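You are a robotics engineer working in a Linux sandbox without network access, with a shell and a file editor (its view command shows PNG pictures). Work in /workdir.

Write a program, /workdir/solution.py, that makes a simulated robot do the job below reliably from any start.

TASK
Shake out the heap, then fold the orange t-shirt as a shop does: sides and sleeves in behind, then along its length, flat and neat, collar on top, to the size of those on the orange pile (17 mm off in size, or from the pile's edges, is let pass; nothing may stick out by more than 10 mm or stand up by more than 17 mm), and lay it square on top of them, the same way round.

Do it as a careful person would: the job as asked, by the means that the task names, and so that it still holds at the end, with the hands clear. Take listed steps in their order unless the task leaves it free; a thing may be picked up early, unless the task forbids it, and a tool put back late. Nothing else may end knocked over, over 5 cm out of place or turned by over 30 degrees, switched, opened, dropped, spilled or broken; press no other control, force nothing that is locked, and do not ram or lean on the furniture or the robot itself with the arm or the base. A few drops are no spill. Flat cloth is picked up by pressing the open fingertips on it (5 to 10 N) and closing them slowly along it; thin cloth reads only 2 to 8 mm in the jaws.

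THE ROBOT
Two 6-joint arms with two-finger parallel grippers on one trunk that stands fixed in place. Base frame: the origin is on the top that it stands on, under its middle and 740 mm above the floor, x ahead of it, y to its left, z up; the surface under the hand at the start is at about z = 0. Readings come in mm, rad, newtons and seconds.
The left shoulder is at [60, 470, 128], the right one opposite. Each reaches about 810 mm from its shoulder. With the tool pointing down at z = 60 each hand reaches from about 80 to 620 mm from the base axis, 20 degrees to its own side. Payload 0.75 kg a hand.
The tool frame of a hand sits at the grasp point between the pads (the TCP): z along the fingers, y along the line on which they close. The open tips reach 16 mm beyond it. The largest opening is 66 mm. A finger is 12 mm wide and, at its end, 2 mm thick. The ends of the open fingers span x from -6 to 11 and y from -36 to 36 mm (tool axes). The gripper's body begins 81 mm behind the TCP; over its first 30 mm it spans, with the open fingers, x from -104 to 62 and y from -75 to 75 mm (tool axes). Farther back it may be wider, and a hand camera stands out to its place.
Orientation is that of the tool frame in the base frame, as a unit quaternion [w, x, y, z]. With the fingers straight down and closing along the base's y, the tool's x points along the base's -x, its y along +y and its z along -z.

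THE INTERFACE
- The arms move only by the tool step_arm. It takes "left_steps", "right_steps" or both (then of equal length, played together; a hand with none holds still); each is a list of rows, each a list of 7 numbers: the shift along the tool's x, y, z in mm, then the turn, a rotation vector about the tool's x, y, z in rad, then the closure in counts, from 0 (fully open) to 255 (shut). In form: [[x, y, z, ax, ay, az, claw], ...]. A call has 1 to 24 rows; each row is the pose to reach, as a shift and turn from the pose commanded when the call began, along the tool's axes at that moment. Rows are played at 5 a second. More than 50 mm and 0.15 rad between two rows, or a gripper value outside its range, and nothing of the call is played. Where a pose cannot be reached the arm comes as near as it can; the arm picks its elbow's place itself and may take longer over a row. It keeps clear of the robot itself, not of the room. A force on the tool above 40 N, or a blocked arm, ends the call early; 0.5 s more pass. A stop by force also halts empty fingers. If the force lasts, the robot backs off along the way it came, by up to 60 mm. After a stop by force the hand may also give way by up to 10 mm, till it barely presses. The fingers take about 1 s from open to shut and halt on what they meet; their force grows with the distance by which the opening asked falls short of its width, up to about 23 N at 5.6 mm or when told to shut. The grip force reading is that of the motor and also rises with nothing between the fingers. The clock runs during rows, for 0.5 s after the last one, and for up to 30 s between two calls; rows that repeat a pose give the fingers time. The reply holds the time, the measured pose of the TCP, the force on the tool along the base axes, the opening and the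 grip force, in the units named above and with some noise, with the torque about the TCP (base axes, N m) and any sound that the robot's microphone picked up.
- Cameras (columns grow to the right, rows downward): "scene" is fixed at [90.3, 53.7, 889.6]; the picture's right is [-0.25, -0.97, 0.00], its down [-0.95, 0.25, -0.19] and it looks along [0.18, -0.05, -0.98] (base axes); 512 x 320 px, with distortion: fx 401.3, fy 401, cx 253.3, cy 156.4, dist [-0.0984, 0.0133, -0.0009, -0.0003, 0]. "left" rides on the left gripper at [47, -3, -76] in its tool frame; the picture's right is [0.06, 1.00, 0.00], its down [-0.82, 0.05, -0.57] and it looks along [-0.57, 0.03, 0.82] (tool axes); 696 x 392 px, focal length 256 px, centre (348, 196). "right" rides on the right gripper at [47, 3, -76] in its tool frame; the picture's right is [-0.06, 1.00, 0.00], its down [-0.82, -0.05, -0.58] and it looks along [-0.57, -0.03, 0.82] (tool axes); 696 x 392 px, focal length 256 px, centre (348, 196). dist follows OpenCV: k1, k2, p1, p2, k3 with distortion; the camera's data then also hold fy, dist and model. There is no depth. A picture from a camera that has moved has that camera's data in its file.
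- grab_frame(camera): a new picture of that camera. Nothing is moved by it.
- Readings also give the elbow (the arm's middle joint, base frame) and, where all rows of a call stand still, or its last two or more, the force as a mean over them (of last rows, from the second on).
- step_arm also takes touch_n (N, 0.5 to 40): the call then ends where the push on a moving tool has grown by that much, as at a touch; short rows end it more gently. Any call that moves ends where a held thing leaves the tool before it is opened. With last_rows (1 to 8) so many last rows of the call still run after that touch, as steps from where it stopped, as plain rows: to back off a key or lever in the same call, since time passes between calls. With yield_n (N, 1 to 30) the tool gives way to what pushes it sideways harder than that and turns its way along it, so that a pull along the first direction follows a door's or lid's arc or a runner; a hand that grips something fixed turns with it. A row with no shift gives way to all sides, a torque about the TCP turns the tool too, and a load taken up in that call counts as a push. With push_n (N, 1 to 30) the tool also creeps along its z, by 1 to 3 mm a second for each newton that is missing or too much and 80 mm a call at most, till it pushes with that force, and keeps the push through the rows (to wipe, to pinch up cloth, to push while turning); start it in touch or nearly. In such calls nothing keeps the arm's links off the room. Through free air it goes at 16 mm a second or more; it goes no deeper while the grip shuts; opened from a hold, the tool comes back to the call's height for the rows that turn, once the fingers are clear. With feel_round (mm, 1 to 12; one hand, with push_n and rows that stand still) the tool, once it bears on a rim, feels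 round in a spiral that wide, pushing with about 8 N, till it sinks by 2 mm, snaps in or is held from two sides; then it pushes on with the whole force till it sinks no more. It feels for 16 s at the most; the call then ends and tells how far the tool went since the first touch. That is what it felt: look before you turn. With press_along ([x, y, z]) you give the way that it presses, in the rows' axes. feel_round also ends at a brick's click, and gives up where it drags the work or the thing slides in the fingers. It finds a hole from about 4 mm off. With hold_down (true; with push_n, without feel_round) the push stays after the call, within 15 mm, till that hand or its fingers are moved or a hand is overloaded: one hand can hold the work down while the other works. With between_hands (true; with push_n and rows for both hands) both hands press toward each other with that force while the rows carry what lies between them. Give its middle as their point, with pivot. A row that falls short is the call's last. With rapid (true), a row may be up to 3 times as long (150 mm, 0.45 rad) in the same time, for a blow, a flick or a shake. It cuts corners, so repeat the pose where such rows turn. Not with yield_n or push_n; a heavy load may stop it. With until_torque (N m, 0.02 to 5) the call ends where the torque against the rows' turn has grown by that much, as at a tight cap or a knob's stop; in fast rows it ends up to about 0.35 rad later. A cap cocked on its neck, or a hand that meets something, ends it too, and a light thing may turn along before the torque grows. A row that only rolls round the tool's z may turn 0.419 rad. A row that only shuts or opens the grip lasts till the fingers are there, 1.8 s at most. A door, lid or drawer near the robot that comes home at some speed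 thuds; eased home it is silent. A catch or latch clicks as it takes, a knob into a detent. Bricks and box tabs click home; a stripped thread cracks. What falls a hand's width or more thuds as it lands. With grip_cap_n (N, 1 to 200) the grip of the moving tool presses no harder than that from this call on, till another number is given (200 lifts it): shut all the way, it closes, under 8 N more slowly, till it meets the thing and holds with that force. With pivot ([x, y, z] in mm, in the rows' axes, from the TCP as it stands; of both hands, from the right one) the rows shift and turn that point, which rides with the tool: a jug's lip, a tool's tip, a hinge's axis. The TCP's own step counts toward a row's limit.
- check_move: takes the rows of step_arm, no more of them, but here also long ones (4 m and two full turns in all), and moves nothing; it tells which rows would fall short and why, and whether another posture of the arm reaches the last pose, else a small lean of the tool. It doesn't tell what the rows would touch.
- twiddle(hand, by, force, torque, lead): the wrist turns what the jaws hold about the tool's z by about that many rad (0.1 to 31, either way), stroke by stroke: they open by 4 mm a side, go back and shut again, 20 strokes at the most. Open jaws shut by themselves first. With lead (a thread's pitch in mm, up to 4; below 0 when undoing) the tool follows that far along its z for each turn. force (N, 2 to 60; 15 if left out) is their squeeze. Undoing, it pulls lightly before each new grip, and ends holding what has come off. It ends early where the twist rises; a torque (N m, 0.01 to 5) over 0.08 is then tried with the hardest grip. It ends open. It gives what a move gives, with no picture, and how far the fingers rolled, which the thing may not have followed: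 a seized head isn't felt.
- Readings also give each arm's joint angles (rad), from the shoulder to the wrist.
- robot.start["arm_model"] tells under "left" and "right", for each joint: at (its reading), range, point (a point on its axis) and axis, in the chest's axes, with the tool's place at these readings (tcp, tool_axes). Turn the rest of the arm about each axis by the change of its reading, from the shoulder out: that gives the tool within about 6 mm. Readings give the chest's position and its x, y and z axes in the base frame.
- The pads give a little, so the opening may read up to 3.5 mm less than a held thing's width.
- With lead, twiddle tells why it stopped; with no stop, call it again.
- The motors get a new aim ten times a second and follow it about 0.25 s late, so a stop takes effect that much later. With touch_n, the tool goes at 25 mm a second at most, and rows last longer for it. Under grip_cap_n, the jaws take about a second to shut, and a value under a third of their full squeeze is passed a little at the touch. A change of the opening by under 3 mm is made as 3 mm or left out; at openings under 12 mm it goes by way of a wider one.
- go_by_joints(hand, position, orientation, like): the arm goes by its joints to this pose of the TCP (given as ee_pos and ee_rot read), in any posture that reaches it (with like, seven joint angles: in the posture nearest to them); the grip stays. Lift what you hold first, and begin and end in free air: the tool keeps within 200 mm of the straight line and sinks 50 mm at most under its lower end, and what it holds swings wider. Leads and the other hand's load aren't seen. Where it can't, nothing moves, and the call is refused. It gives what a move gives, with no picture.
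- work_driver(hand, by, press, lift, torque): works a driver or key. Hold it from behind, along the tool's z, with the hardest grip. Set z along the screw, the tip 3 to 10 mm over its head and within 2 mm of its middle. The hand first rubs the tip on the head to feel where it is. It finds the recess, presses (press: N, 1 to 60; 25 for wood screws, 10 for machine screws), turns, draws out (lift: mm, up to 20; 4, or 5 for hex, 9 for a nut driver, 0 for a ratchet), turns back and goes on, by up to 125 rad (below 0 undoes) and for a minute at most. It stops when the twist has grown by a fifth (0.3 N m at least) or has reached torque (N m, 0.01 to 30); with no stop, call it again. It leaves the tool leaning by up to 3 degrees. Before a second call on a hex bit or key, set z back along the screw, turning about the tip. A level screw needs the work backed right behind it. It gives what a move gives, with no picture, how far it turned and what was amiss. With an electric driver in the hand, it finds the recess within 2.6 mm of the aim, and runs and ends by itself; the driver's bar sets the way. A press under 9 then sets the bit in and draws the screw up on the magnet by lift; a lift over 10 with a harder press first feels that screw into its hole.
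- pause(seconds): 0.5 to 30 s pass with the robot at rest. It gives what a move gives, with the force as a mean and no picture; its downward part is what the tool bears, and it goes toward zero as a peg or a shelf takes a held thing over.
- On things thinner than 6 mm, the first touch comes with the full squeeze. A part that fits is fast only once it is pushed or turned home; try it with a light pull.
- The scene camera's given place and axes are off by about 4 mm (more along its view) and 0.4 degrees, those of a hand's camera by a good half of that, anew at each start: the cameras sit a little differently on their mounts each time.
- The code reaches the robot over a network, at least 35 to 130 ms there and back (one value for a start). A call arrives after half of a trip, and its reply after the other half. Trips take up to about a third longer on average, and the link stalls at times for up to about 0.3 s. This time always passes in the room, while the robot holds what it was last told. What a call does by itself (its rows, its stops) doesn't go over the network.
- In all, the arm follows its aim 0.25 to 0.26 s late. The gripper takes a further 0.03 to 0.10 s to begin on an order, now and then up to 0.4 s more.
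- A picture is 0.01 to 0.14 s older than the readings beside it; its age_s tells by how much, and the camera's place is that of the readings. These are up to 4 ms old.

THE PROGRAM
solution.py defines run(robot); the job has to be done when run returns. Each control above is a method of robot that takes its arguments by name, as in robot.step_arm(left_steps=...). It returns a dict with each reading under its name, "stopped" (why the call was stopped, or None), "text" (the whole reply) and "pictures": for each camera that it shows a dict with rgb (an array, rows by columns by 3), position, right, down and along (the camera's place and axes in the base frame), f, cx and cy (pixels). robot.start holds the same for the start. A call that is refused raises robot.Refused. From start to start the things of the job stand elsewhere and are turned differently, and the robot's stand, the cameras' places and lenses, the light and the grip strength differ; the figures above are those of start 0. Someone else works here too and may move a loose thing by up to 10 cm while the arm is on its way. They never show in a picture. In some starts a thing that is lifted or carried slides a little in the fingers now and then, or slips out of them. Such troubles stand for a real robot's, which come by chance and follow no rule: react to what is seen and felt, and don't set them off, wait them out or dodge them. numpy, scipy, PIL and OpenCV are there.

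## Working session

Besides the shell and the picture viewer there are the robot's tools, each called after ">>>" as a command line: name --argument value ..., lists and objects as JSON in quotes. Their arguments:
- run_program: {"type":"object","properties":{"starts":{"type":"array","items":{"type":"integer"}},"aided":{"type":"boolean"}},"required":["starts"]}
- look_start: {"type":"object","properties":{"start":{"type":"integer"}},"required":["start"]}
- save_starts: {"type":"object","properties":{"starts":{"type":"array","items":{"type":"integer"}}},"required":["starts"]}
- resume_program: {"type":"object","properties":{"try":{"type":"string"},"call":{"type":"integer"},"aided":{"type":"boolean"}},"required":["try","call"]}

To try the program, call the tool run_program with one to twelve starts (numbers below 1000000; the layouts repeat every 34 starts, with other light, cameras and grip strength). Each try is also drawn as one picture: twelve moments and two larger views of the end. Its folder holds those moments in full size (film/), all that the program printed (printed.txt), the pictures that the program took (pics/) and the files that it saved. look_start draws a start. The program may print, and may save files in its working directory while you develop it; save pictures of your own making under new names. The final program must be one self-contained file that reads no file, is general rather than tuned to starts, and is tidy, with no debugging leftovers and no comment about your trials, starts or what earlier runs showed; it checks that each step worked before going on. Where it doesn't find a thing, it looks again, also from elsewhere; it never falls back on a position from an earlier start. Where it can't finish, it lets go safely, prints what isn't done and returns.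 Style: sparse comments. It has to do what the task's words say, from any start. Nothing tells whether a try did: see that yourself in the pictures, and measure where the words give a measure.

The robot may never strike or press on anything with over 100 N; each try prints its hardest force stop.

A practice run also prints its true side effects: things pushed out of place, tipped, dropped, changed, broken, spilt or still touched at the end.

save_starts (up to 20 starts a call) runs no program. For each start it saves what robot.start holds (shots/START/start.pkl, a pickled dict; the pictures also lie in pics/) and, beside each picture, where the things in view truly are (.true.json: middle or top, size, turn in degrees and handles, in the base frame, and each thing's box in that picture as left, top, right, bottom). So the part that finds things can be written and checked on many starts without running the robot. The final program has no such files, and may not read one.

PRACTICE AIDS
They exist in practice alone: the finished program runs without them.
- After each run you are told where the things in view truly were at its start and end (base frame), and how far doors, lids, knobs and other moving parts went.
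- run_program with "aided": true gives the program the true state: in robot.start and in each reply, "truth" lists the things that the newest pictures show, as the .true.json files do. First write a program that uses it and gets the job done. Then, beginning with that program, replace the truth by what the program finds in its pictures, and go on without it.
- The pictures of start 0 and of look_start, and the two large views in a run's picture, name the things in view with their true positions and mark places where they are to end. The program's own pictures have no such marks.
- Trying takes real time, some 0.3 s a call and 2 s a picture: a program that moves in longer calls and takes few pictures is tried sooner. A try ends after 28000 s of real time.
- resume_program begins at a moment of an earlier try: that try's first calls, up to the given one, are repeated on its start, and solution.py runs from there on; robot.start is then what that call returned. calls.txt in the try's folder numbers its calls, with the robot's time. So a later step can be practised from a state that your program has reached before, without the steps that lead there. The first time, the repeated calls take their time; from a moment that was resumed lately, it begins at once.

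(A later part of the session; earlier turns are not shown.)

```bash
cd /workdir && ls && wc -l g/*.py && cat g/z_debug.py && cat tools/build.py && cat tools/variants.py
```

```text
g
pics
runs
shots
solution.py
src
start0
tools
view
  222 g/a_core.py
  175 g/b_see.py
  143 g/c_find.py
  151 g/d_plan.py
  191 g/e_hands.py
  579 g/f_job.py
   84 g/z_debug.py
 1545 total


import json
import time

T0 = time.time()
VAR = {"width": 56, "inset": 17, "open": 28, "free": 36, "cuff": 10, "sleeve": (26, 12), "roll": 26, "arc": 1.5, "crab": 0.35, "tight": 800, "low": 120, "bias": (14, 3), "accept": 16.5, "lag": 5.5, "most": 0.9, "crumple": None, "fail": None, "tow": 35, "gain": 0.8, "near": 0.08, "askew": 60, "rounds": 8, "cap": 290, "axle": 160.0, "hem": 12, "line": 0,
       "angle": math.pi / 2, "corner": 24, "bite": 56, "seam": 46, "loft": 0.8, "flip": 0.7, "apart": 4, "tuck": 0.6, "taut": 2, "land": 19}
VARIANTS = []
JOB = []


def log(*a):
    with open("log.txt", "a") as f:
        print(*a, file=f)


def tag(name):
    log("==", name, JOB[1])
    if name in ("dropped", "flat") and JOB[0].now["time"] > VAR["cap"]:
        raise TimeoutError
    if name == VAR["fail"]:
        VAR["fail"] = None
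        raise Failed("experiment")


def crumple(job):
    if VAR["crumple"]:
        h, VAR["crumple"] = VAR["crumple"], None
        view, outline = job.look(8)
        middle = corner(view, outline.mean(0), 60)
        job.grab(None, {h: Site(middle, unit(middle - SHOULDER[h][:2]), depth=0, z=15, skew=0.8)}, 60)
        job.draw_out(h)


def snap(job, name, *cams):
    job.picture("scene")
    tag(name)
    for cam in cams:
        job.picture(cam)


def begin(robot, job):
    JOB[:] = job, 0
    picture = job.picture

    def counted(camera):
        JOB[1] += camera == "scene"
        return picture(camera)
    job.picture = counted
    if VARIANTS:
        seed = int(np.asarray(robot.start["pictures"]["scene"]["position"]).dot([7, 13, 29]))
        VAR.update(VARIANTS[IDS.get(seed, seed) % len(VARIANTS)])
    globals()["AXLE"] = VAR["axle"]
    log("VAR", VAR)


def trace(arms, rows, options):
    n = arms.now
    s = f"[t={n['time']:.1f} r={time.time()-T0:.0f}] {len(rows)}r {[k for k in options] or ''}"
    for h in rows[0]:
        w = rows[-1][h].tip
        s += f" | {h[0]} {np.round(w).astype(int).tolist()} e{np.round(arms.tip(h)-w).astype(int).tolist()} op {arms.opening(h)} F{np.round(arms.force(h)).astype(int).tolist()}"
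    log(s.replace(", ", ","))
    at = [{h: r.get(h, arms.cmd[h]) for h in HANDS} for r in rows]
    P = {h: (np.array([r[h].tip for r in at]), np.array([r[h].R for r in at])) for h in HANDS}
    m = {h: arms.room.margin(h, *P[h]) for h in rows[0]}
    m["gap"] = gap(*P.values())
    for k, v in m.items():
        if v.min() < 2:
            log("    TIGHT", k, round(v.min()), "row", v.argmin(), [at[v.argmin()][h].tip.round().tolist() for h in HANDS if k in (h, "gap")])
    for line in n["text"].split("\n"):
        if line and not line.startswith(("left_", "right_", "time", "chest", "left joints", "right joints")):
            log("    !", line)
    for t in n.get("truth") or []:
        if t["name"] == "orange t-shirt":
            log("    truth", str((np.array(t["own_corners"] + [t["neck"]]) * arms.flip).astype(int).tolist()).replace(" ", ""), "open", t["lies_open"], "top", t["top_z"])
    rec = {k: v for k, v in n.items() if k not in ("pictures", "text")}
    rec["cmd"] = {h: [arms.cmd[h].tip.tolist(), arms.cmd[h].R.tolist(), arms.cmd[h].grip] for h in HANDS}
    with open("data.jsonl", "a") as f:
        f.write(json.dumps(rec, default=lambda o: np.asarray(o).tolist()) + "\n")


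IDS = {}
import glob,sys,re
def source(debug=True):
    parts=[open(f).read() for f in sorted(glob.glob('/workdir/g/[a-y]_*.py'))]
    s=''.join(parts)
    if debug: return s+open('/workdir/g/z_debug.py').read()+(open('/workdir/g/z_variants.txt').read() if len(glob.glob('/workdir/g/z_variants.txt')) else '')
    return ''.join(l for l in s.splitlines(True) if '# DEBUG' not in l)
if __name__=='__main__':
    open('/workdir/solution.py','w').write(source('final' not in sys.argv))
import sys,pickle,numpy as np
# variants.py "{start:{...},...}"
V=eval(sys.argv[1]);ids={}
for k,n in enumerate(V):
    ids[int(np.asarray(pickle.load(open(f'/workdir/shots/{n}/start.pkl','rb'))['pictures']['scene']['position']).dot([7,13,29]))]=k
assert len(ids)==len(V)
open('/workdir/g/z_variants.txt','w').write(f'VARIANTS = {list(V.values())}\nIDS = {ids}\n')
```

```bash
cd /workdir && cat g/f_job.py
```

```text
def end_sites(view, ends):
    """The grips at two ends of a heap."""
    ends, sites = sorted(ends, key=lambda p: 0.2 * p[0] - p[1]), {}
    for h, p, q in zip(HANDS, ends, ends[::-1]):
        middle = corner(view, p)
        inward = unit(unit(middle - p) + unit(q - p))
        sites[h] = Site(middle - 18 * inward, inward, pitch=0.3, depth=18, skew=0.7)
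    return sites


def line_sites(hem, seam, u):
    return {"right": Site(hem, u, pitch=0.1, depth=17, width=50, skew=0.2, thick=2.25), "left": Site(seam, -u, pitch=0.1, width=50, skew=0.2)}


def flap_sites(hem, cuff, v):
    return {"right": Site(hem, -v, 1), "left": Site(cuff, -v, -1)}


def shoulder_sites(points, u):
    """The left hand's grip at the far shoulder and the right hand's at the near one."""
    return {h: Site(p, -u, SIDE[h], 0.4, width=56, lean=0.12) for h, p in zip(HANDS, points)}


def corner_sites(F, far, width=WIDTH):
    """The grips at the two ends of the last fold: the left hand's, on the side `far`, at the fold; the right hand's at the side."""
    return {"left": Site(F.at(0, far * (width / 2 - 32)), F.u, -far, 0.25, width=56, lean=0.3, thick=5),
            "right": Site(F.at(24, -far * width / 2), far * F.v, far, 0.45, width=56, lean=0.3, thick=5)}


def carrying(sites, z, step, most):
    """The ways to hold the hands, at height z, that have gripped at these sites."""
    return {h: leanings(xyz(s.edge + 20 * s.inward, z), edge_tool(angle_of(s.inward), s.facing, s.lean, s.pitch), step, most)
            for h, s in sites.items()}


def route(F, goal, via, lead, axle, n=60):
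    """The frames of a shirt's fold on its way from F to the goal, while the point that it turns about runs along a Bezier curve.

    The shirt turns ahead of the curve by as much as two hands can draw it crabwise."""
    start, end = F.moved(axle), goal.moved(axle)
    first, middle = start.moved(-np.minimum(norm(end.origin - start.origin) / 4, 50)), (start.origin + end.origin) / 2 + via
    points = np.stack(np.broadcast_arrays(start.origin, first.origin, middle, end.moved(lead).origin, end.origin))
    t = np.linspace(0, 1, n + 1)[:, None]

    def bezier(P):
        k = np.arange(len(P))
        return np.tensordot([math.comb(k[-1], i) for i in k] * t**k * (1 - t) ** k[::-1], P, 1)

    yaw = angle_of(bezier(np.diff(points, axis=0))) + math.pi / 2
    ahead = VAR["crab"] * np.tanh(wrap(goal.yaw - yaw).T / VAR["crab"]) * np.minimum(2.5 * t[:, 0], 1)
    return Frame(bezier(points), yaw + ahead.T).moved(-axle)


def spaced(path):
    """The frames of a route, some 25 mm of the hand's way apart."""
    way = np.cumsum(norm(np.diff(path.origin, axis=0)))
    picks = np.searchsorted(way, np.linspace(0, way[-1], 2 + int(way[-1] / 25))[1:] - 1e-6) + 1
    return [Frame(path.origin[k], path.yaw[k]) for k in picks]


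class Job(Hands):
    """The steps of the task. Left and right are swapped if need be, so that the pile always lies to the left."""

    def overhead(self, h, point):
        """A picture from the hand's camera, held over a point with the fingers swung out of its view."""
        yaw, pitch, z = (a.ravel() for a in np.meshgrid(np.arange(-2.4, 1.3, 0.3), (-0.8, -0.6, -0.4), (380, 420, 460)))
        R, out = tool(yaw * SIDE[h], pitch), point - SHOULDER[h][:2]
        point = point - unit(out) * max(norm(out) - 500, 0)
        tips = np.column_stack([np.tile(point, (len(z), 1)), z]) - R @ EYE
        P = self.room.best({h: (tips, R, 40 * (pitch + 0.8) + 0.1 * (460 - z) + 4 * abs(yaw + 0.9))}, via=())[h].but(grip=OPEN)
        self.travel({h: P}, {h: P, "n": 2})
        return Picture(self.picture(h))

    def survey(self):
        self.park()
        pictures = [Picture(self.picture("scene"))]
        pile = spot_pile(pictures)
        for x, h in itertools.product((120, 330), HANDS):
            if not pile:
                pictures.append(self.overhead(h, vec(x, 230 * SIDE[h])))
                self.park()
                pile = spot_pile(pictures)
        if seen(pile, "the pile").origin[1] < 0:
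            self.mirror()
            pile = Frame(pile.origin * (1, -1), -pile.yaw)
        self.scene = Picture(self.picture("scene"))
        self.room.limit, self.room.wall = find_limit(self.scene) or find_limit(self.overhead("right", vec(420, -150))) or (560, True)
        self.find_pile(pile)
        log("room", self.room.limit, self.room.wall, "mirrored", self.flip[1] < 0)  # DEBUG

    def find_pile(self, guess):
        """Finds the pile from above with a hand's camera and, where it shows, in the scene camera's picture."""
        self.park()
        above = self.overhead("left", guess.origin)
        pile = seen(spot_pile([above]), "the pile")
        if self.room.pile:
            pile = fit_pile(above, Frame(pile.origin, guess.yaw + wrap(4 * (pile.yaw - guess.yaw)) / 4))[0]
        else:
            pile = toward_collar(above, fit_pile(above, pile)[0])
        self.room.pile, self.from_above = pile, (guess.origin, pile)
        self.park()
        self.scene = Picture(self.picture("scene"))
        fitted, share = fit_pile(self.scene, pile)
        if share > 0.3 and norm(fitted.origin - pile.origin) < 60:
            self.room.pile = fitted
        log("pile hand", pile.origin.round(), round(pile.yaw, 3), "scene", fitted.origin.round(), round(fitted.yaw, 3), round(share, 2))  # DEBUG

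    def check_pile(self, picture):
        """Finds the pile anew unless this scene picture shows it where it was."""
        fitted, share = fit_pile(picture, self.room.pile)
        log("pile now", fitted.origin.round(), round(fitted.yaw, 3), round(share, 2))  # DEBUG
        if share < 0.3 or norm(fitted.origin - self.room.pile.origin) > 4 or abs(fitted.yaw - self.room.pile.yaw) > 0.03:
            self.find_pile(self.room.pile)

    def cost(self, F, cloth, *pairs, weight=1.0):
        """How badly the frames F suit cloth at these (s, t) and these pairs of ways, given in their axes."""
        room, total = self.room, 0
        for s, t in cloth:
            P = F.at(s, t)
            total += 0.5 * (15 - room.free(P)).clip(0) + 0.5 * (12 - room.off_board(P)).clip(0)
            total += 6 * (1 - np.mean([self.scene.at(P + by, 0, "seen") for by in (30 * X, -30 * X, 30 * Y, -30 * Y)], 0))
        for pair in pairs:
            ways = {h: w.ways(3, 5) if isinstance(w, Site) else w for h, w in pair.items()}
            total += weight * room.strain(ways, F, via=()).min((-1, -2))
        return total

    def plan(self):
        """Chooses where the shirt is laid down after each of its three hangs."""
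        def across(lean, *tips):
            return {h: leanings(vec(*tip), swung(tool(-SIDE[h] * math.pi / 2, 0.3), X, lean)) for h, tip in zip(HANDS, tips)}

        far_half = [HEM, CUFF, SEAM, COLLAR, ARMPIT, NAPE, (CUFF + SEAM) / 2, (SEAM + COLLAR) / 2, vec(280, 0)]
        line = line_sites(vec(91, 0), vec(91, 412), Y)
        hem = heading(0.34)
        self.shaken_at = self.room.place(lambda F: self.cost(
            F, [(105, 20), (160, 90), (40, 90), (0, -10), (230, 160), (-176, 140)], across(0, (248, 230, 160), (248, -230, 160)),
            {"left": Site(vec(45, 90), hem, 1), "right": Site(vec(135, -165), hem, 1)}) + 0.15 * self.cost(F, [(-200, 250), (200, 250)]), vec(215, -150), 0.3)
        self.spread_at = self.room.place(lambda F: self.cost(
            F, far_half + [SEAM * (1, -1), COLLAR * (1, -1), (450, 91), (-30, 140), (60, -130), (330, -215), (420, -200)], line,
            {"right": Site(vec(136, 0), Y, 1)}) + 0.1 * (norm(F.at(0, -136) - SHOULDER["left"][:2]) - 750).clip(0)
            + 0.4 * (norm(F.at(480, 136) - SHOULDER["right"][:2]) - 700).clip(0), vec(270, -340), -0.1)
        self.folded_at = self.room.place(lambda F: self.cost(
            F, far_half + [(s, -92) for s in (-30, 100, 330, 415, 450)] + [(450, 75), (450, 0)], flap_sites(vec(154, 17), CUFF[::-1], X),
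            across(0.4, (-92, 430, 12), (-92, -15, 12))) + self.cost(
            F, [], across(0.6, (245, 400, 350), (245, 15, 350)), line, weight=0.2) + self.third_costs(F, (150, 210)).min(0)
            + 300 * (F.yaw - 0.4).clip(0) + 0.8 * (125 - norm(F.at(423, -115))).clip(0) + 0.3 * self.room.beyond(F.at(0, 270)).clip(0),
            vec(270, -350), 0.1)

    def third_costs(self, F, drags):
        """How badly a strip at F suits the third fold and the grip that follows, by how far it is first drawn along."""
        shoulders, corners = shoulder_sites((vec(75, 423), vec(-75, 423)), Y), corner_sites(Frame((0, 185), math.pi), self.far)

        def held(s, z):
            return {h: leanings(vec(site.edge[0], s, z), edge_tool(-math.pi / 2, site.facing, 0, site.pitch), 0.3, 0.9) for h, site in shoulders.items()}

        return self.cost(F, [], shoulders) + np.array([
            VAR["near"] * drag + self.cost(F.moved(drag), [(190, t) for t in (-92, 0, 92)] + [(215, 0)], held(-20, 20), corners)
            + self.cost(F.moved(drag), [], held(365, 110), weight=0.5) + 0.8 * (95 - norm(F.at(drag + 205, -120))).clip(0) for drag in drags])

    def glance(self, z=4.0):
        """The map of cloth 2 z thick, from the scene camera."""
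        return Map([Picture(self.picture("scene"))], z, z / 2 if z > 4 else 0, self.room.pile)

    def look(self, z=4.0, hands=HANDS):
        """The map and outline of the shirt; a hand's camera adds what the scene camera cannot show."""
        self.park(hands)
        view = self.glance(z)
        outline = view.outline(vec(280, -80), 480)
        for h in hands[::-1]:
            if outline is None:
                hidden = vec(330, 150 * SIDE[h])[None]
            else:
                hidden = outline[~np.all([view.shows(outline + 9 * d) for d in (X, Y, -X, -Y)], 0)]
            if outline is None or (len(hidden) > 25 and len(hands) == 2):
                point = hidden[len(hidden) // 2]
                h = "left" if point[1] > 0 else "right"
                log("    hidden", point.round())  # DEBUG
                view.add(self.overhead(h, np.minimum(point, (self.room.limit - 110, 999))), point)
                outline = view.outline(vec(280, -80), 480)
        return view, seen(outline, "the shirt")

    def shake_out(self, view, sites):
        """Lifts the shirt at these two sites, shakes it and lays it down with what hung lowest toward the robot."""
        self.grab(view, sites, 70)
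        F, apart = self.shaken_at, max(norm(self.span()) - 15, 190)

        def pair(centre, z):
            return {h: self.aim(h, xyz(centre + SIDE[h] * apart / 2 * F.u, z), tool(F.yaw - 1.5 * SIDE[h], 0.6)) for h in HANDS}

        middle, top = np.mean([self.tip(h)[:2] for h in HANDS], 0), F.at(34, 103)
        forward = np.clip(200 - middle[0], 0, 150) * X
        self.move({h: self.aim(h, self.cmd[h].tip + xyz(forward, 60), self.cmd[h].R) for h in HANDS},
                  pair((middle + forward + top) / 2, 260), pair(top, 410))
        apart = self.stretch(460, 14 if self.handled else 50)
        self.handled = True
        self.shake((0, 0, -70), (0, 0, 0), (0, 0, -70))
        self.move(*[pair(F.at(0, t), z) for t, z in ((-15, 350), (-5, 315), (136, 216), (248, 160), (240, 90))])
        self.let_go(HANDS)

    def draw_out(self, h):
        """Lifts the shirt with the hand that holds it and lays it down drawn out along the table."""
        F, P, self.handled = self.shaken_at, self.cmd[h], True
        self.move(*[{h: self.room.clear(h, Pose(xyz(P.tip, z), P.R))} for z in np.linspace(P.tip[2], 440, 4)[1:]])
        self.laid, self.room.top = False, PILE_TOP
        stations = np.linspace(-30, 200, 3) if h == "left" else np.linspace(170, -230, 3)
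        over, *down = ({h: self.room.clear(h, Pose(xyz(F.at(stations[k], 130), z), tool(F.yaw - SIDE[h], 0.5)))}
                       for k, z in ((0, 440), (0, 320), (1, 170), (2, 80)))
        self.travel(over, *down)
        self.let_go([h])

    def take_hem(self, view, corners, inward):
        corners = sorted(corners, key=lambda p: 0.6 * p[0] - p[1])
        across = unit(corners[0] - corners[1])
        self.grab(view, {h: Site(seen(view.rim(p - 22 * SIDE[h] * across + 30 * inward, -inward, 70), "a corner of the hem"),
                                 inward, np.sign(across @ left_of(inward))) for h, p in zip(HANDS, corners)}, 40)

    def open_up(self):
        """Shakes the shirt out, by other ends each time, until its hem lies free; then spreads it out by that."""
        shaken = False
        for _ in range(9):
            view, outline = self.look(4 if shaken else 8)
            tag("dropped" if shaken else "heap")  # DEBUG
            hem = shaken and find_hem(view, outline)
            if hem:
                self.take_hem(view, *hem)
                return self.spread()
            lowest = outline[self.shaken_at.of(outline)[1].argmin()]
            ends = (lowest, outline[norm(outline - lowest).argmax()]) if shaken else farthest_ends(outline)
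            sites = end_sites(view, ends)
            ways = {h: s.ways() for h, s in sites.items()}
            shaken = norm(ends[0] - ends[1]) > 225 and self.room.strain(ways).min() < 90
            if shaken:
                self.shake_out(view, sites)
            else:
                h, end = min(itertools.product(HANDS, HANDS), key=lambda o: self.room.strain({o[0]: ways[o[1]]}).min() + 10 * SIDE[o[0]])
                self.park()
                self.grab(view, {h: sites[end]}, 70)
                self.draw_out(h)
        raise Failed("the shirt's hem does not come to lie free")

    def spread(self):
        """Shakes the shirt, held by its hem, and lays it out with the collar toward the pile."""
        F, span = self.spread_at, -self.span()[:2]
        apart, end = min(norm(span) + VAR["hem"], 264 + VAR["hem"]), self.room.limit - (45 if self.room.wall else -20)

        def hang(far, z, yaw, lean=0.3):
            # Where the left hand cannot follow, the hem turns round the right one.
            far = np.minimum(far, (end, 999))
            for yaw in yaw - np.arange(0, 1.2, 0.05):
                near = far - apart * heading(yaw)
                if norm(xyz(near, z) - SHOULDER["left"]) < 765 and self.room.free(near) > 20:
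                    break
            return {h: self.aim(h, xyz(p, z), edge_tool(yaw + math.pi / 2, 1, lean, 0.3)) for h, p in zip(HANDS, (near, far))}

        start = max(s for s in range(300, 521, 10) if s == 300 or norm(xyz(np.minimum(F.at(s, 136), (end, 999)), 455) - SHOULDER["right"]) < 775)
        top = F.at(start - 130, 136)
        self.move(hang((self.tip("right")[:2] + top) / 2, 260, (angle_of(span) + F.yaw - 0.2) / 2), hang(top, 505, F.yaw - 0.2, 0.5))
        self.shake(*[xyz(k * 45 * F.u, -10) for k in (-1, 1, -1, 1)], *[(0, 0, z) for z in (0, -80, 0, -80)])
        self.move(hang(F.at(start, 136), 465, F.yaw, 0.5),
                  *[hang(F.at(start * (1 - k**0.85), 136), 450 - 436 * k, F.yaw, 0.5 - 0.3 * k) for k in np.linspace(0.1, 1, 7)])
        self.release({"left": -F.v, "right": -F.u}, 26)

    def flat_shirt(self, guess):
< truncated lines 266-328 >
...)
        sites = flap_sites(meet(hem, side) + 17 * F.u, cuff - 2 * F.v, F.v)
        log("hem corner", np.round(F.of(sites["right"].edge)), "cuff", np.round(F.of(cuff)))  # DEBUG
        grips, starts, ends = self.grab(view, sites, 25), {}, {}
        for h, flat, taken_up, down in (("right", 242, 26, 0), ("left", 328 - 0.78 * VAR["cuff"], *VAR["sleeve"])):
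            # Cloth that lies in a pleat is drawn out first.
            (edge, depth), t = grips[h], F.of(sites[h].edge)[1]
            pleat = max(flat - t, 0)
            starts[h] = edge + (pleat - depth) * F.v
            ends[h] = edge - (2 * (t - WIDTH) + pleat - taken_up) * F.v - down * F.u

        def arc(h, a):
            z = 16 + 10 * a / math.pi + VAR["loft"] * (norm(ends[h] - starts[h]) / 2 - 10) * math.sin(a)
            tip = xyz(starts[h] + (ends[h] - starts[h]) * (1 - math.cos(a)) / 2, z)
            tip[0] = min(tip[0], self.room.limit - 45 if self.room.wall else 999)
            return self.aim(h, tip, edge_tool(F.yaw + math.pi, -SIDE[h], 0.15 - VAR["flip"] * a / math.pi, 0.1))

        self.move(*[{h: arc(h, a) for h in HANDS} for a in np.linspace(0.06, 0.93, 8) * math.pi])
        self.settle({"right": xyz(ends["right"], 12), "left": xyz(ends["left"], 22)})
        snap(self, "flap")  # DEBUG
        self.release({h: -F.v for h in HANDS}, 32, 30)
        return Frame(F.at(0, WIDTH / 2), F.yaw)

    def measure(self, F, half, z, lengths):
        """Looks at the folded shirt round F. Gives its map, a frame in the middle of the end away from the collar, and its length."""
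        view, outline = self.look(z)
        tag("strip" if half > 100 else "stack")  # DEBUG
        far, near = (seen(view.edge(F.origin, k * F.v, half, 150), "a side of the shirt") for k in (1, -1))
        middle = (far[0] + near[0]) / 2, unit(far[1] - near[1])
        end = seen(view.edge(middle[0], -left_of(middle[1]), 60, 300), "the end of the shirt")
        F = Frame(meet(end, middle), angle_of(middle[1]))
        (s, t), width = F.of(outline), (far[0] - near[0]) @ F.v
        log("size", round(s.max()), round(width), "stray", round(t.max() - width / 2), round(-t.min() - width / 2), F.origin.round(), round(F.yaw, 2))  # DEBUG
        if not lengths[0] < s.max() < lengths[1] or not 160 < width < 208 or abs(t).max() > width / 2 + (25 if half > 100 else 14):
            raise Failed("the shirt is not folded neatly")
        return view, F, s.max()

    def third_fold(self, F):
        """Draws the strip along by its shoulders and rolls them over onto the hem. Gives a frame in the middle, u toward the collar."""
        view, F, length = self.measure(F, 150, 7, (400, 465))
        drags = np.arange(110, 271, 20)
        drag = drags[self.third_costs(Frame(F.origin[None], vec(F.yaw)), drags).argmin()]
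        log("drag", drag, "cost", round(self.third_costs(Frame(F.origin[None], vec(F.yaw)), drags).min()))  # DEBUG
        inside = [seen(view.rim(F.at(length - 44, 0), k * F.v), "a shoulder") - k * VAR["inset"] * F.v for k in (1, -1)]
        sites = shoulder_sites([seen(view.rim(p - 15 * F.u, F.u), "a shoulder") for p in inside], F.u)
        held = {h: F.of(edge - depth * F.u - self.offset[h]) for h, (edge, depth) in self.grab(view, sites).items()}
        grip = np.mean([s for s, _ in held.values()])
        log("held", np.round(list(held.values())).tolist())  # DEBUG

        def tips(G, s, z, over=1.0):
            return {h: xyz(G.at(s + (m - grip) * (1 - 2 * over), t + VAR["apart"] * np.sign(t)) + self.offset[h], z) for h, (m, t) in held.items()}

        def shoulders(G, s, z, over=1.0):
            return {h: self.aim(h, p, edge_tool(G.yaw - math.pi / 2, sites[h].facing, 0.2 - 0.8 * over, sites[h].pitch))
                    for h, p in tips(G, s, z, over).items()}

        self.move(shoulders(F, grip + 5, 80, 0), shoulders(F, grip + 45, 115, 0), shoulders(F, grip - 28 + drag, 115, 0))
        G = follow(view, self.glance(7), F, F.moved(drag), -40, 190, (30, 25, 20))
        tag("dragged")  # DEBUG
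        log("moved", np.round(F.of(G.origin)), round(G.yaw - F.yaw, 3))  # DEBUG
        # The shoulders stay low, so that the sleeves never hang free and swing out.
        fold, low = length - LENGTH - VAR["roll"], VAR["low"]
        end = 2 * fold - grip + 41
        self.move(shoulders(G, grip - 100, max(low, 90), 0.3), shoulders(G, grip - 160, low, 0.7), shoulders(G, grip - 210, low))
        snap(self, "rolling")  # DEBUG
        self.move(*[shoulders(G, s, low) for s in (end + 130, end + 0.55 * low)])
        snap(self, "rolled", *HANDS)  # DEBUG
        self.move(shoulders(G, end + 0.25 * low, 0.58 * low), shoulders(G, end + 3, 28))
        self.settle(tips(G, end, 20))
        snap(self, "folded", *HANDS)  # DEBUG
        self.release({h: -G.u for h in HANDS}, VAR["open"], 36)
        return G.moved(fold - LENGTH / 2, 0, math.pi)

    def place(self, length):
        """The frame of a folded shirt that lies square on the pile."""
        return Frame(self.room.pile.at(0, 5 - length / 2), self.room.pile.yaw - math.pi / 2)

    @property
    def far(self):
        """The side of a shirt on the pile, +1 or -1 along its frame's v, that is the left hand's."""
        return 1 if self.place(LENGTH).v[1] > 0 else -1

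    def last_stop(self, home):
        """The frame nearest to `home` to which the right hand can go along, allowing for the turn that the left one's pull then gives."""
        d, slant = (a.ravel() for a in np.meshgrid(np.arange(0, 200, 10.0), (0.66, 0.5, 0.33, 0)))
        grip, turn = self.far * (WIDTH / 2 - 32), self.far * np.minimum(d * (0.002 - 0.001 * slant), 0.25)
        stops = home.moved(d * np.cos(slant), grip - self.far * d * np.sin(slant), turn).moved(0, -grip)
        tips, R, _ = stops.ways(carrying(corner_sites(Frame((0, 0), 0), self.far), PILE_TOP + 22, 0.1, VAR["most"])["right"])
        k = np.argmin(d * (1.66 - slant) + 4 * short_of(self.room.margin("right", tips, R).max(-1), 6))
        log("last stop", d[k], slant[k])  # DEBUG
        return Frame(stops.origin[k], stops.yaw[k])

    def raised(self, F):
        """From 0 to 1: how far the fold of a towed shirt is lifted from the table to pass over the pile."""
        beside = np.min([-depth_in(F.at(0, t), self.room.pile.origin, self.room.pile.yaw, FOLDED) for t in (-85, 0, 85)], 0)
        return np.interp(beside, (30, 90), (1, 0))

    def plan_tow(self, F, goal):
        """The frames by which the shirt is towed: a curve, then a straight run."""
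        room, offsets = self.room, np.arange(-240, 241, 60)
        run, lead, axle, *via = (a.ravel() for a in np.meshgrid((25, 50, 75, 125, 200), (60, 140), (AXLE, 0.6 * AXLE), offsets, offsets))
        via = np.column_stack(via)
        path = route(F, goal.moved(run), via, lead, axle, 20)
        turn, step = wrap(np.diff(path.yaw, axis=0)), norm(np.diff(path.at(AXLE, 0), axis=0))
        left = run + np.cumsum(step[::-1], 0)[::-1]
        cost = 0.02 * left[0] + (abs(turn) * (8 + 15 * self.raised(path)[1:] + 50 * np.exp(-left / 155)) + VAR["tight"] * turn**2 / (step + 40 * abs(turn))).sum(0)
        sides = np.array([path.at(s, t) for s in (0, 200) for t in (-95, 95)])
        askew = (room.off_board(sides[2:]) < 0).mean(0) * abs(wrap(path.yaw - goal.yaw))
        cost += 1.5 * (-room.free(sides, 75)).clip(0).max((0, 1)) + VAR["askew"] * askew.max(0) + 0.6 * (AXLE - axle)
        roll = wrap(angle_of(-self.far * path.v) - angle_of(path.at(0, 70 * self.far) - SHOULDER["left"][:2]))
        cost += 300 * (abs(roll).max(0) - 2.6).clip(0)
        hands = carrying(corner_sites(Frame((0, 0), 0), self.far), 70, 0.4, 0.8)
        strain = room.strain(hands, Frame(path.origin[2::2], path.yaw[2::2]), ()).min((-1, -2))
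        k = np.argmin(cost + 0.7 * strain.max(0) + 0.7 * strain.mean(0))
        log("tow run", run[k], "lead", lead[k], "axle", axle[k], "via", via[k], "cost", round(cost[k]), "strain", round(strain.max(0)[k]), "askew", round(askew.max(0)[k], 2), "radius", round((step / abs(turn))[:, k].min()))  # DEBUG
        JOB.append((F, goal, run[k], via[k], lead[k], axle[k]))  # DEBUG
        return [F] + spaced(route(F, goal.moved(run[k]), via[k], lead[k], axle[k])) + [goal.moved(s) for s in range(run[k] - 25, -1, -25)]

    def take_stack(self, view, F):
        """Grips the two ends of the fold. Gives the grips' sites and, by hand, their places in the shirt's frame."""
        sides = [F.of(seen(view.edge(F.at(32, 0), k * F.v, 16, 150), "a side of the shirt")[0])[1] for k in (1, -1)]
        sites = corner_sites(F.moved(0, np.mean(sides)), self.far, sides[0] - sides[1])
        for site in sites.values():
            site.edge = seen(view.rim(site.edge + 25 * site.inward, -site.inward, 60), "a corner of the shirt")
        held = {h: vec(*F.of(edge + depth * sites[h].inward - self.offset[h])) for h, (edge, depth) in self.grab(view, sites, 25).items()}
        log("held", np.round([held[h] for h in HANDS]).tolist(), "sides", np.round(sides))  # DEBUG
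        return sites, {h: p + (0, VAR["taut"] * np.sign(p[1])) for h, p in held.items()}

    def tow(self, F):
        """Draws the folded shirt by its fold up onto the pile from the collar's end, steering it square by sight."""
        view, F, length = self.measure(F, 60, 12, (200, 248))
        self.check_pile(view.pictures[0])
        home = self.place(length)
        stop = self.last_stop(home)
        frames = self.plan_tow(F, stop)
        sites, held = self.take_stack(view, F)
        axes, sag, fix = {h: spin("ZY", -F.yaw, 0) @ self.cmd[h].R for h in HANDS}, {h: 0.0 for h in HANDS}, vec(0, 0, 0)
        self.room.top = PILE_TOP + 25

        def poses(G, z):
            return {h: self.aim(h, xyz(G.moved(*fix).at(*p) + self.offset[h], z + sag[h]), spin("ZY", G.yaw, 0) @ axes[h]) for h, p in held.items()}

        def draw(way, heights):
            self.move(*map(poses, way, heights))
            for h in held:
                sag[h] = np.clip(sag[h] + heights[-1] - self.tip(h)[2], -10, 40)

        def steer(G, last):
            # The lifted fold draws the rest along, and so shows farther ahead than it comes to lie.
            found = follow(view, Overlay(Picture(self.picture("scene")), view.pictures[0], self.room.surface), F, G, 40, length + 30, (10, 9, 25))
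            miss = np.clip(vec(*G.of(found.at(*VAR["bias"])), wrap(found.yaw - G.yaw)), (-25, -25, -0.18), (25, 25, 0.18))
            fix[:] = np.clip(fix - (0.5 * miss[0], 0.8 * miss[1], fix[2] / 2 if last else 0.8 * miss[2]), (-35, -35, -0.25), (35, 35, 0.25))
            tag("towing")  # DEBUG
            log("steer", np.round(home.of(G.origin)), "front", np.round(G.of(found.origin)), "tail", round(G.of(found.at(200, 0))[1]), "sag", np.round(list(sag.values())), "fix", np.round(fix * (1, 1, 100)))  # DEBUG

        def land():
            self.settle({h: xyz(self.tip(h), PILE_TOP + VAR["land"]) for h in held})
            self.brace(held)

        lifted = np.maximum.accumulate([self.raised(G) for G in frames])
        heights, n = VAR["tow"] + (PILE_TOP + 34 - VAR["tow"]) * lifted, len(frames)
        heights[-3:] -= (3, 6, 9)
        looks = [k for k in (n - 5, n - 3, n - 2) if k > 0]
        pauses = sorted({0, int(lifted.argmax()), *looks, n - 1})
        for a, b in zip([-1] + pauses, pauses):
            draw(frames[a + 1:b + 1], heights[a + 1:b + 1])
            self.laid = b in looks and home.of(frames[b].origin)[0] < 80
            if b in looks:
                steer(frames[b], b == n - 2)
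            else:  # DEBUG
                snap(self, "towed")  # DEBUG
        self.laid = True
        land()
        snap(self, "landed", *HANDS)  # DEBUG
        self.release({"right": -turned(sites["right"].inward, stop.yaw - F.yaw)}, VAR["free"], 30)
        rest = norm(stop.origin - home.origin)
        if rest > 1:
            del held["right"]
            way = [Frame(stop.origin + k * (home.origin - stop.origin), stop.yaw + k * (home.yaw - stop.yaw))
                   for k in np.linspace(0, 1, 3 + int(rest / 20))[1:]]
            draw(way[:-1], [PILE_TOP + 26] * (len(way) - 1))
            self.park(["right"])
            steer(way[-2], True)
            draw([home] * 2, [PILE_TOP + 26] * 2)
            land()
            snap(self, "alone", "left")  # DEBUG
        self.release({"left": -home.u}, VAR["free"], 30)

    def inspect(self):
        """Checks from above that the shirt keeps to the pile's edges."""
        self.park()
        snap(self, "laid")  # DEBUG
        point, pile = self.from_above
        outline = seen(Map([self.overhead("left", point)], PILE_TOP + 12).outline(pile.origin, 380), "the pile")
        over = [((outline - pile.at(0, 5)) @ d).max() - size / 2 for d, size in zip((pile.u, pile.v, -pile.u, -pile.v), (*FOLDED[::-1],) * 2)]
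        log("over", np.round(over))  # DEBUG
        self.park()
        snap(self, "end")  # DEBUG
        if max(over) > VAR["accept"] or over[0] + over[2] > 24:
            raise Failed(f"the shirt stands {max(over):.0f} mm out over the pile")

    def take_off(self):
        """Lifts the shirt off the pile by its chest and lays it back on the table."""
        middle = self.room.pile.origin
        self.grab(None, {"left": Site(middle, unit(middle - SHOULDER["left"][:2]), depth=0, z=PILE_TOP + 22, skew=0.8)}, 60)
        self.draw_out("left")

    def put_down(self):
        """Lays down whatever the hands hold and clears them away."""
        keep = [h for h in HANDS if h in self.holding and self.opening(h) >= 1.2][:1]
        others, self.holding = [h for h in HANDS if h not in keep], set(keep)
        with contextlib.suppress(Failed, self.robot.Refused):
            self.let_go(others)
            self.park(others)
            for h in keep:
                self.draw_out(h)
        with contextlib.suppress(Failed, self.robot.Refused):
            if self.holding:
                self.let_go(keep)
            self.park()

    def attempt(self):
        """Folds the shirt from however it lies and lays it on the pile."""
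        if self.laid:
            self.take_off()
        if self.handled:
            self.park()
            self.check_pile(Picture(self.picture("scene")))
        self.plan()
        crumple(self)  # DEBUG
        self.open_up()
        self.tow(self.third_fold(self.second_fold(*self.first_fold())))
        self.inspect()


def run(robot):
    job = Job(robot)
    begin(robot, job)  # DEBUG
    for _ in range(VAR["rounds"]):
        try:
            if not job.room.pile:
                job.survey()
            return job.attempt()
        except TimeoutError:  # DEBUG
            return  # DEBUG
        except (Failed, robot.Refused) as trouble:
            print(f"Trouble: {trouble}.")
            log("TROUBLE", trouble)  # DEBUG
            job.put_down()
        if job.now["time"] > PATIENCE:
            break
    print("Not done: the shirt does not lie neatly folded and square on the pile.")
```

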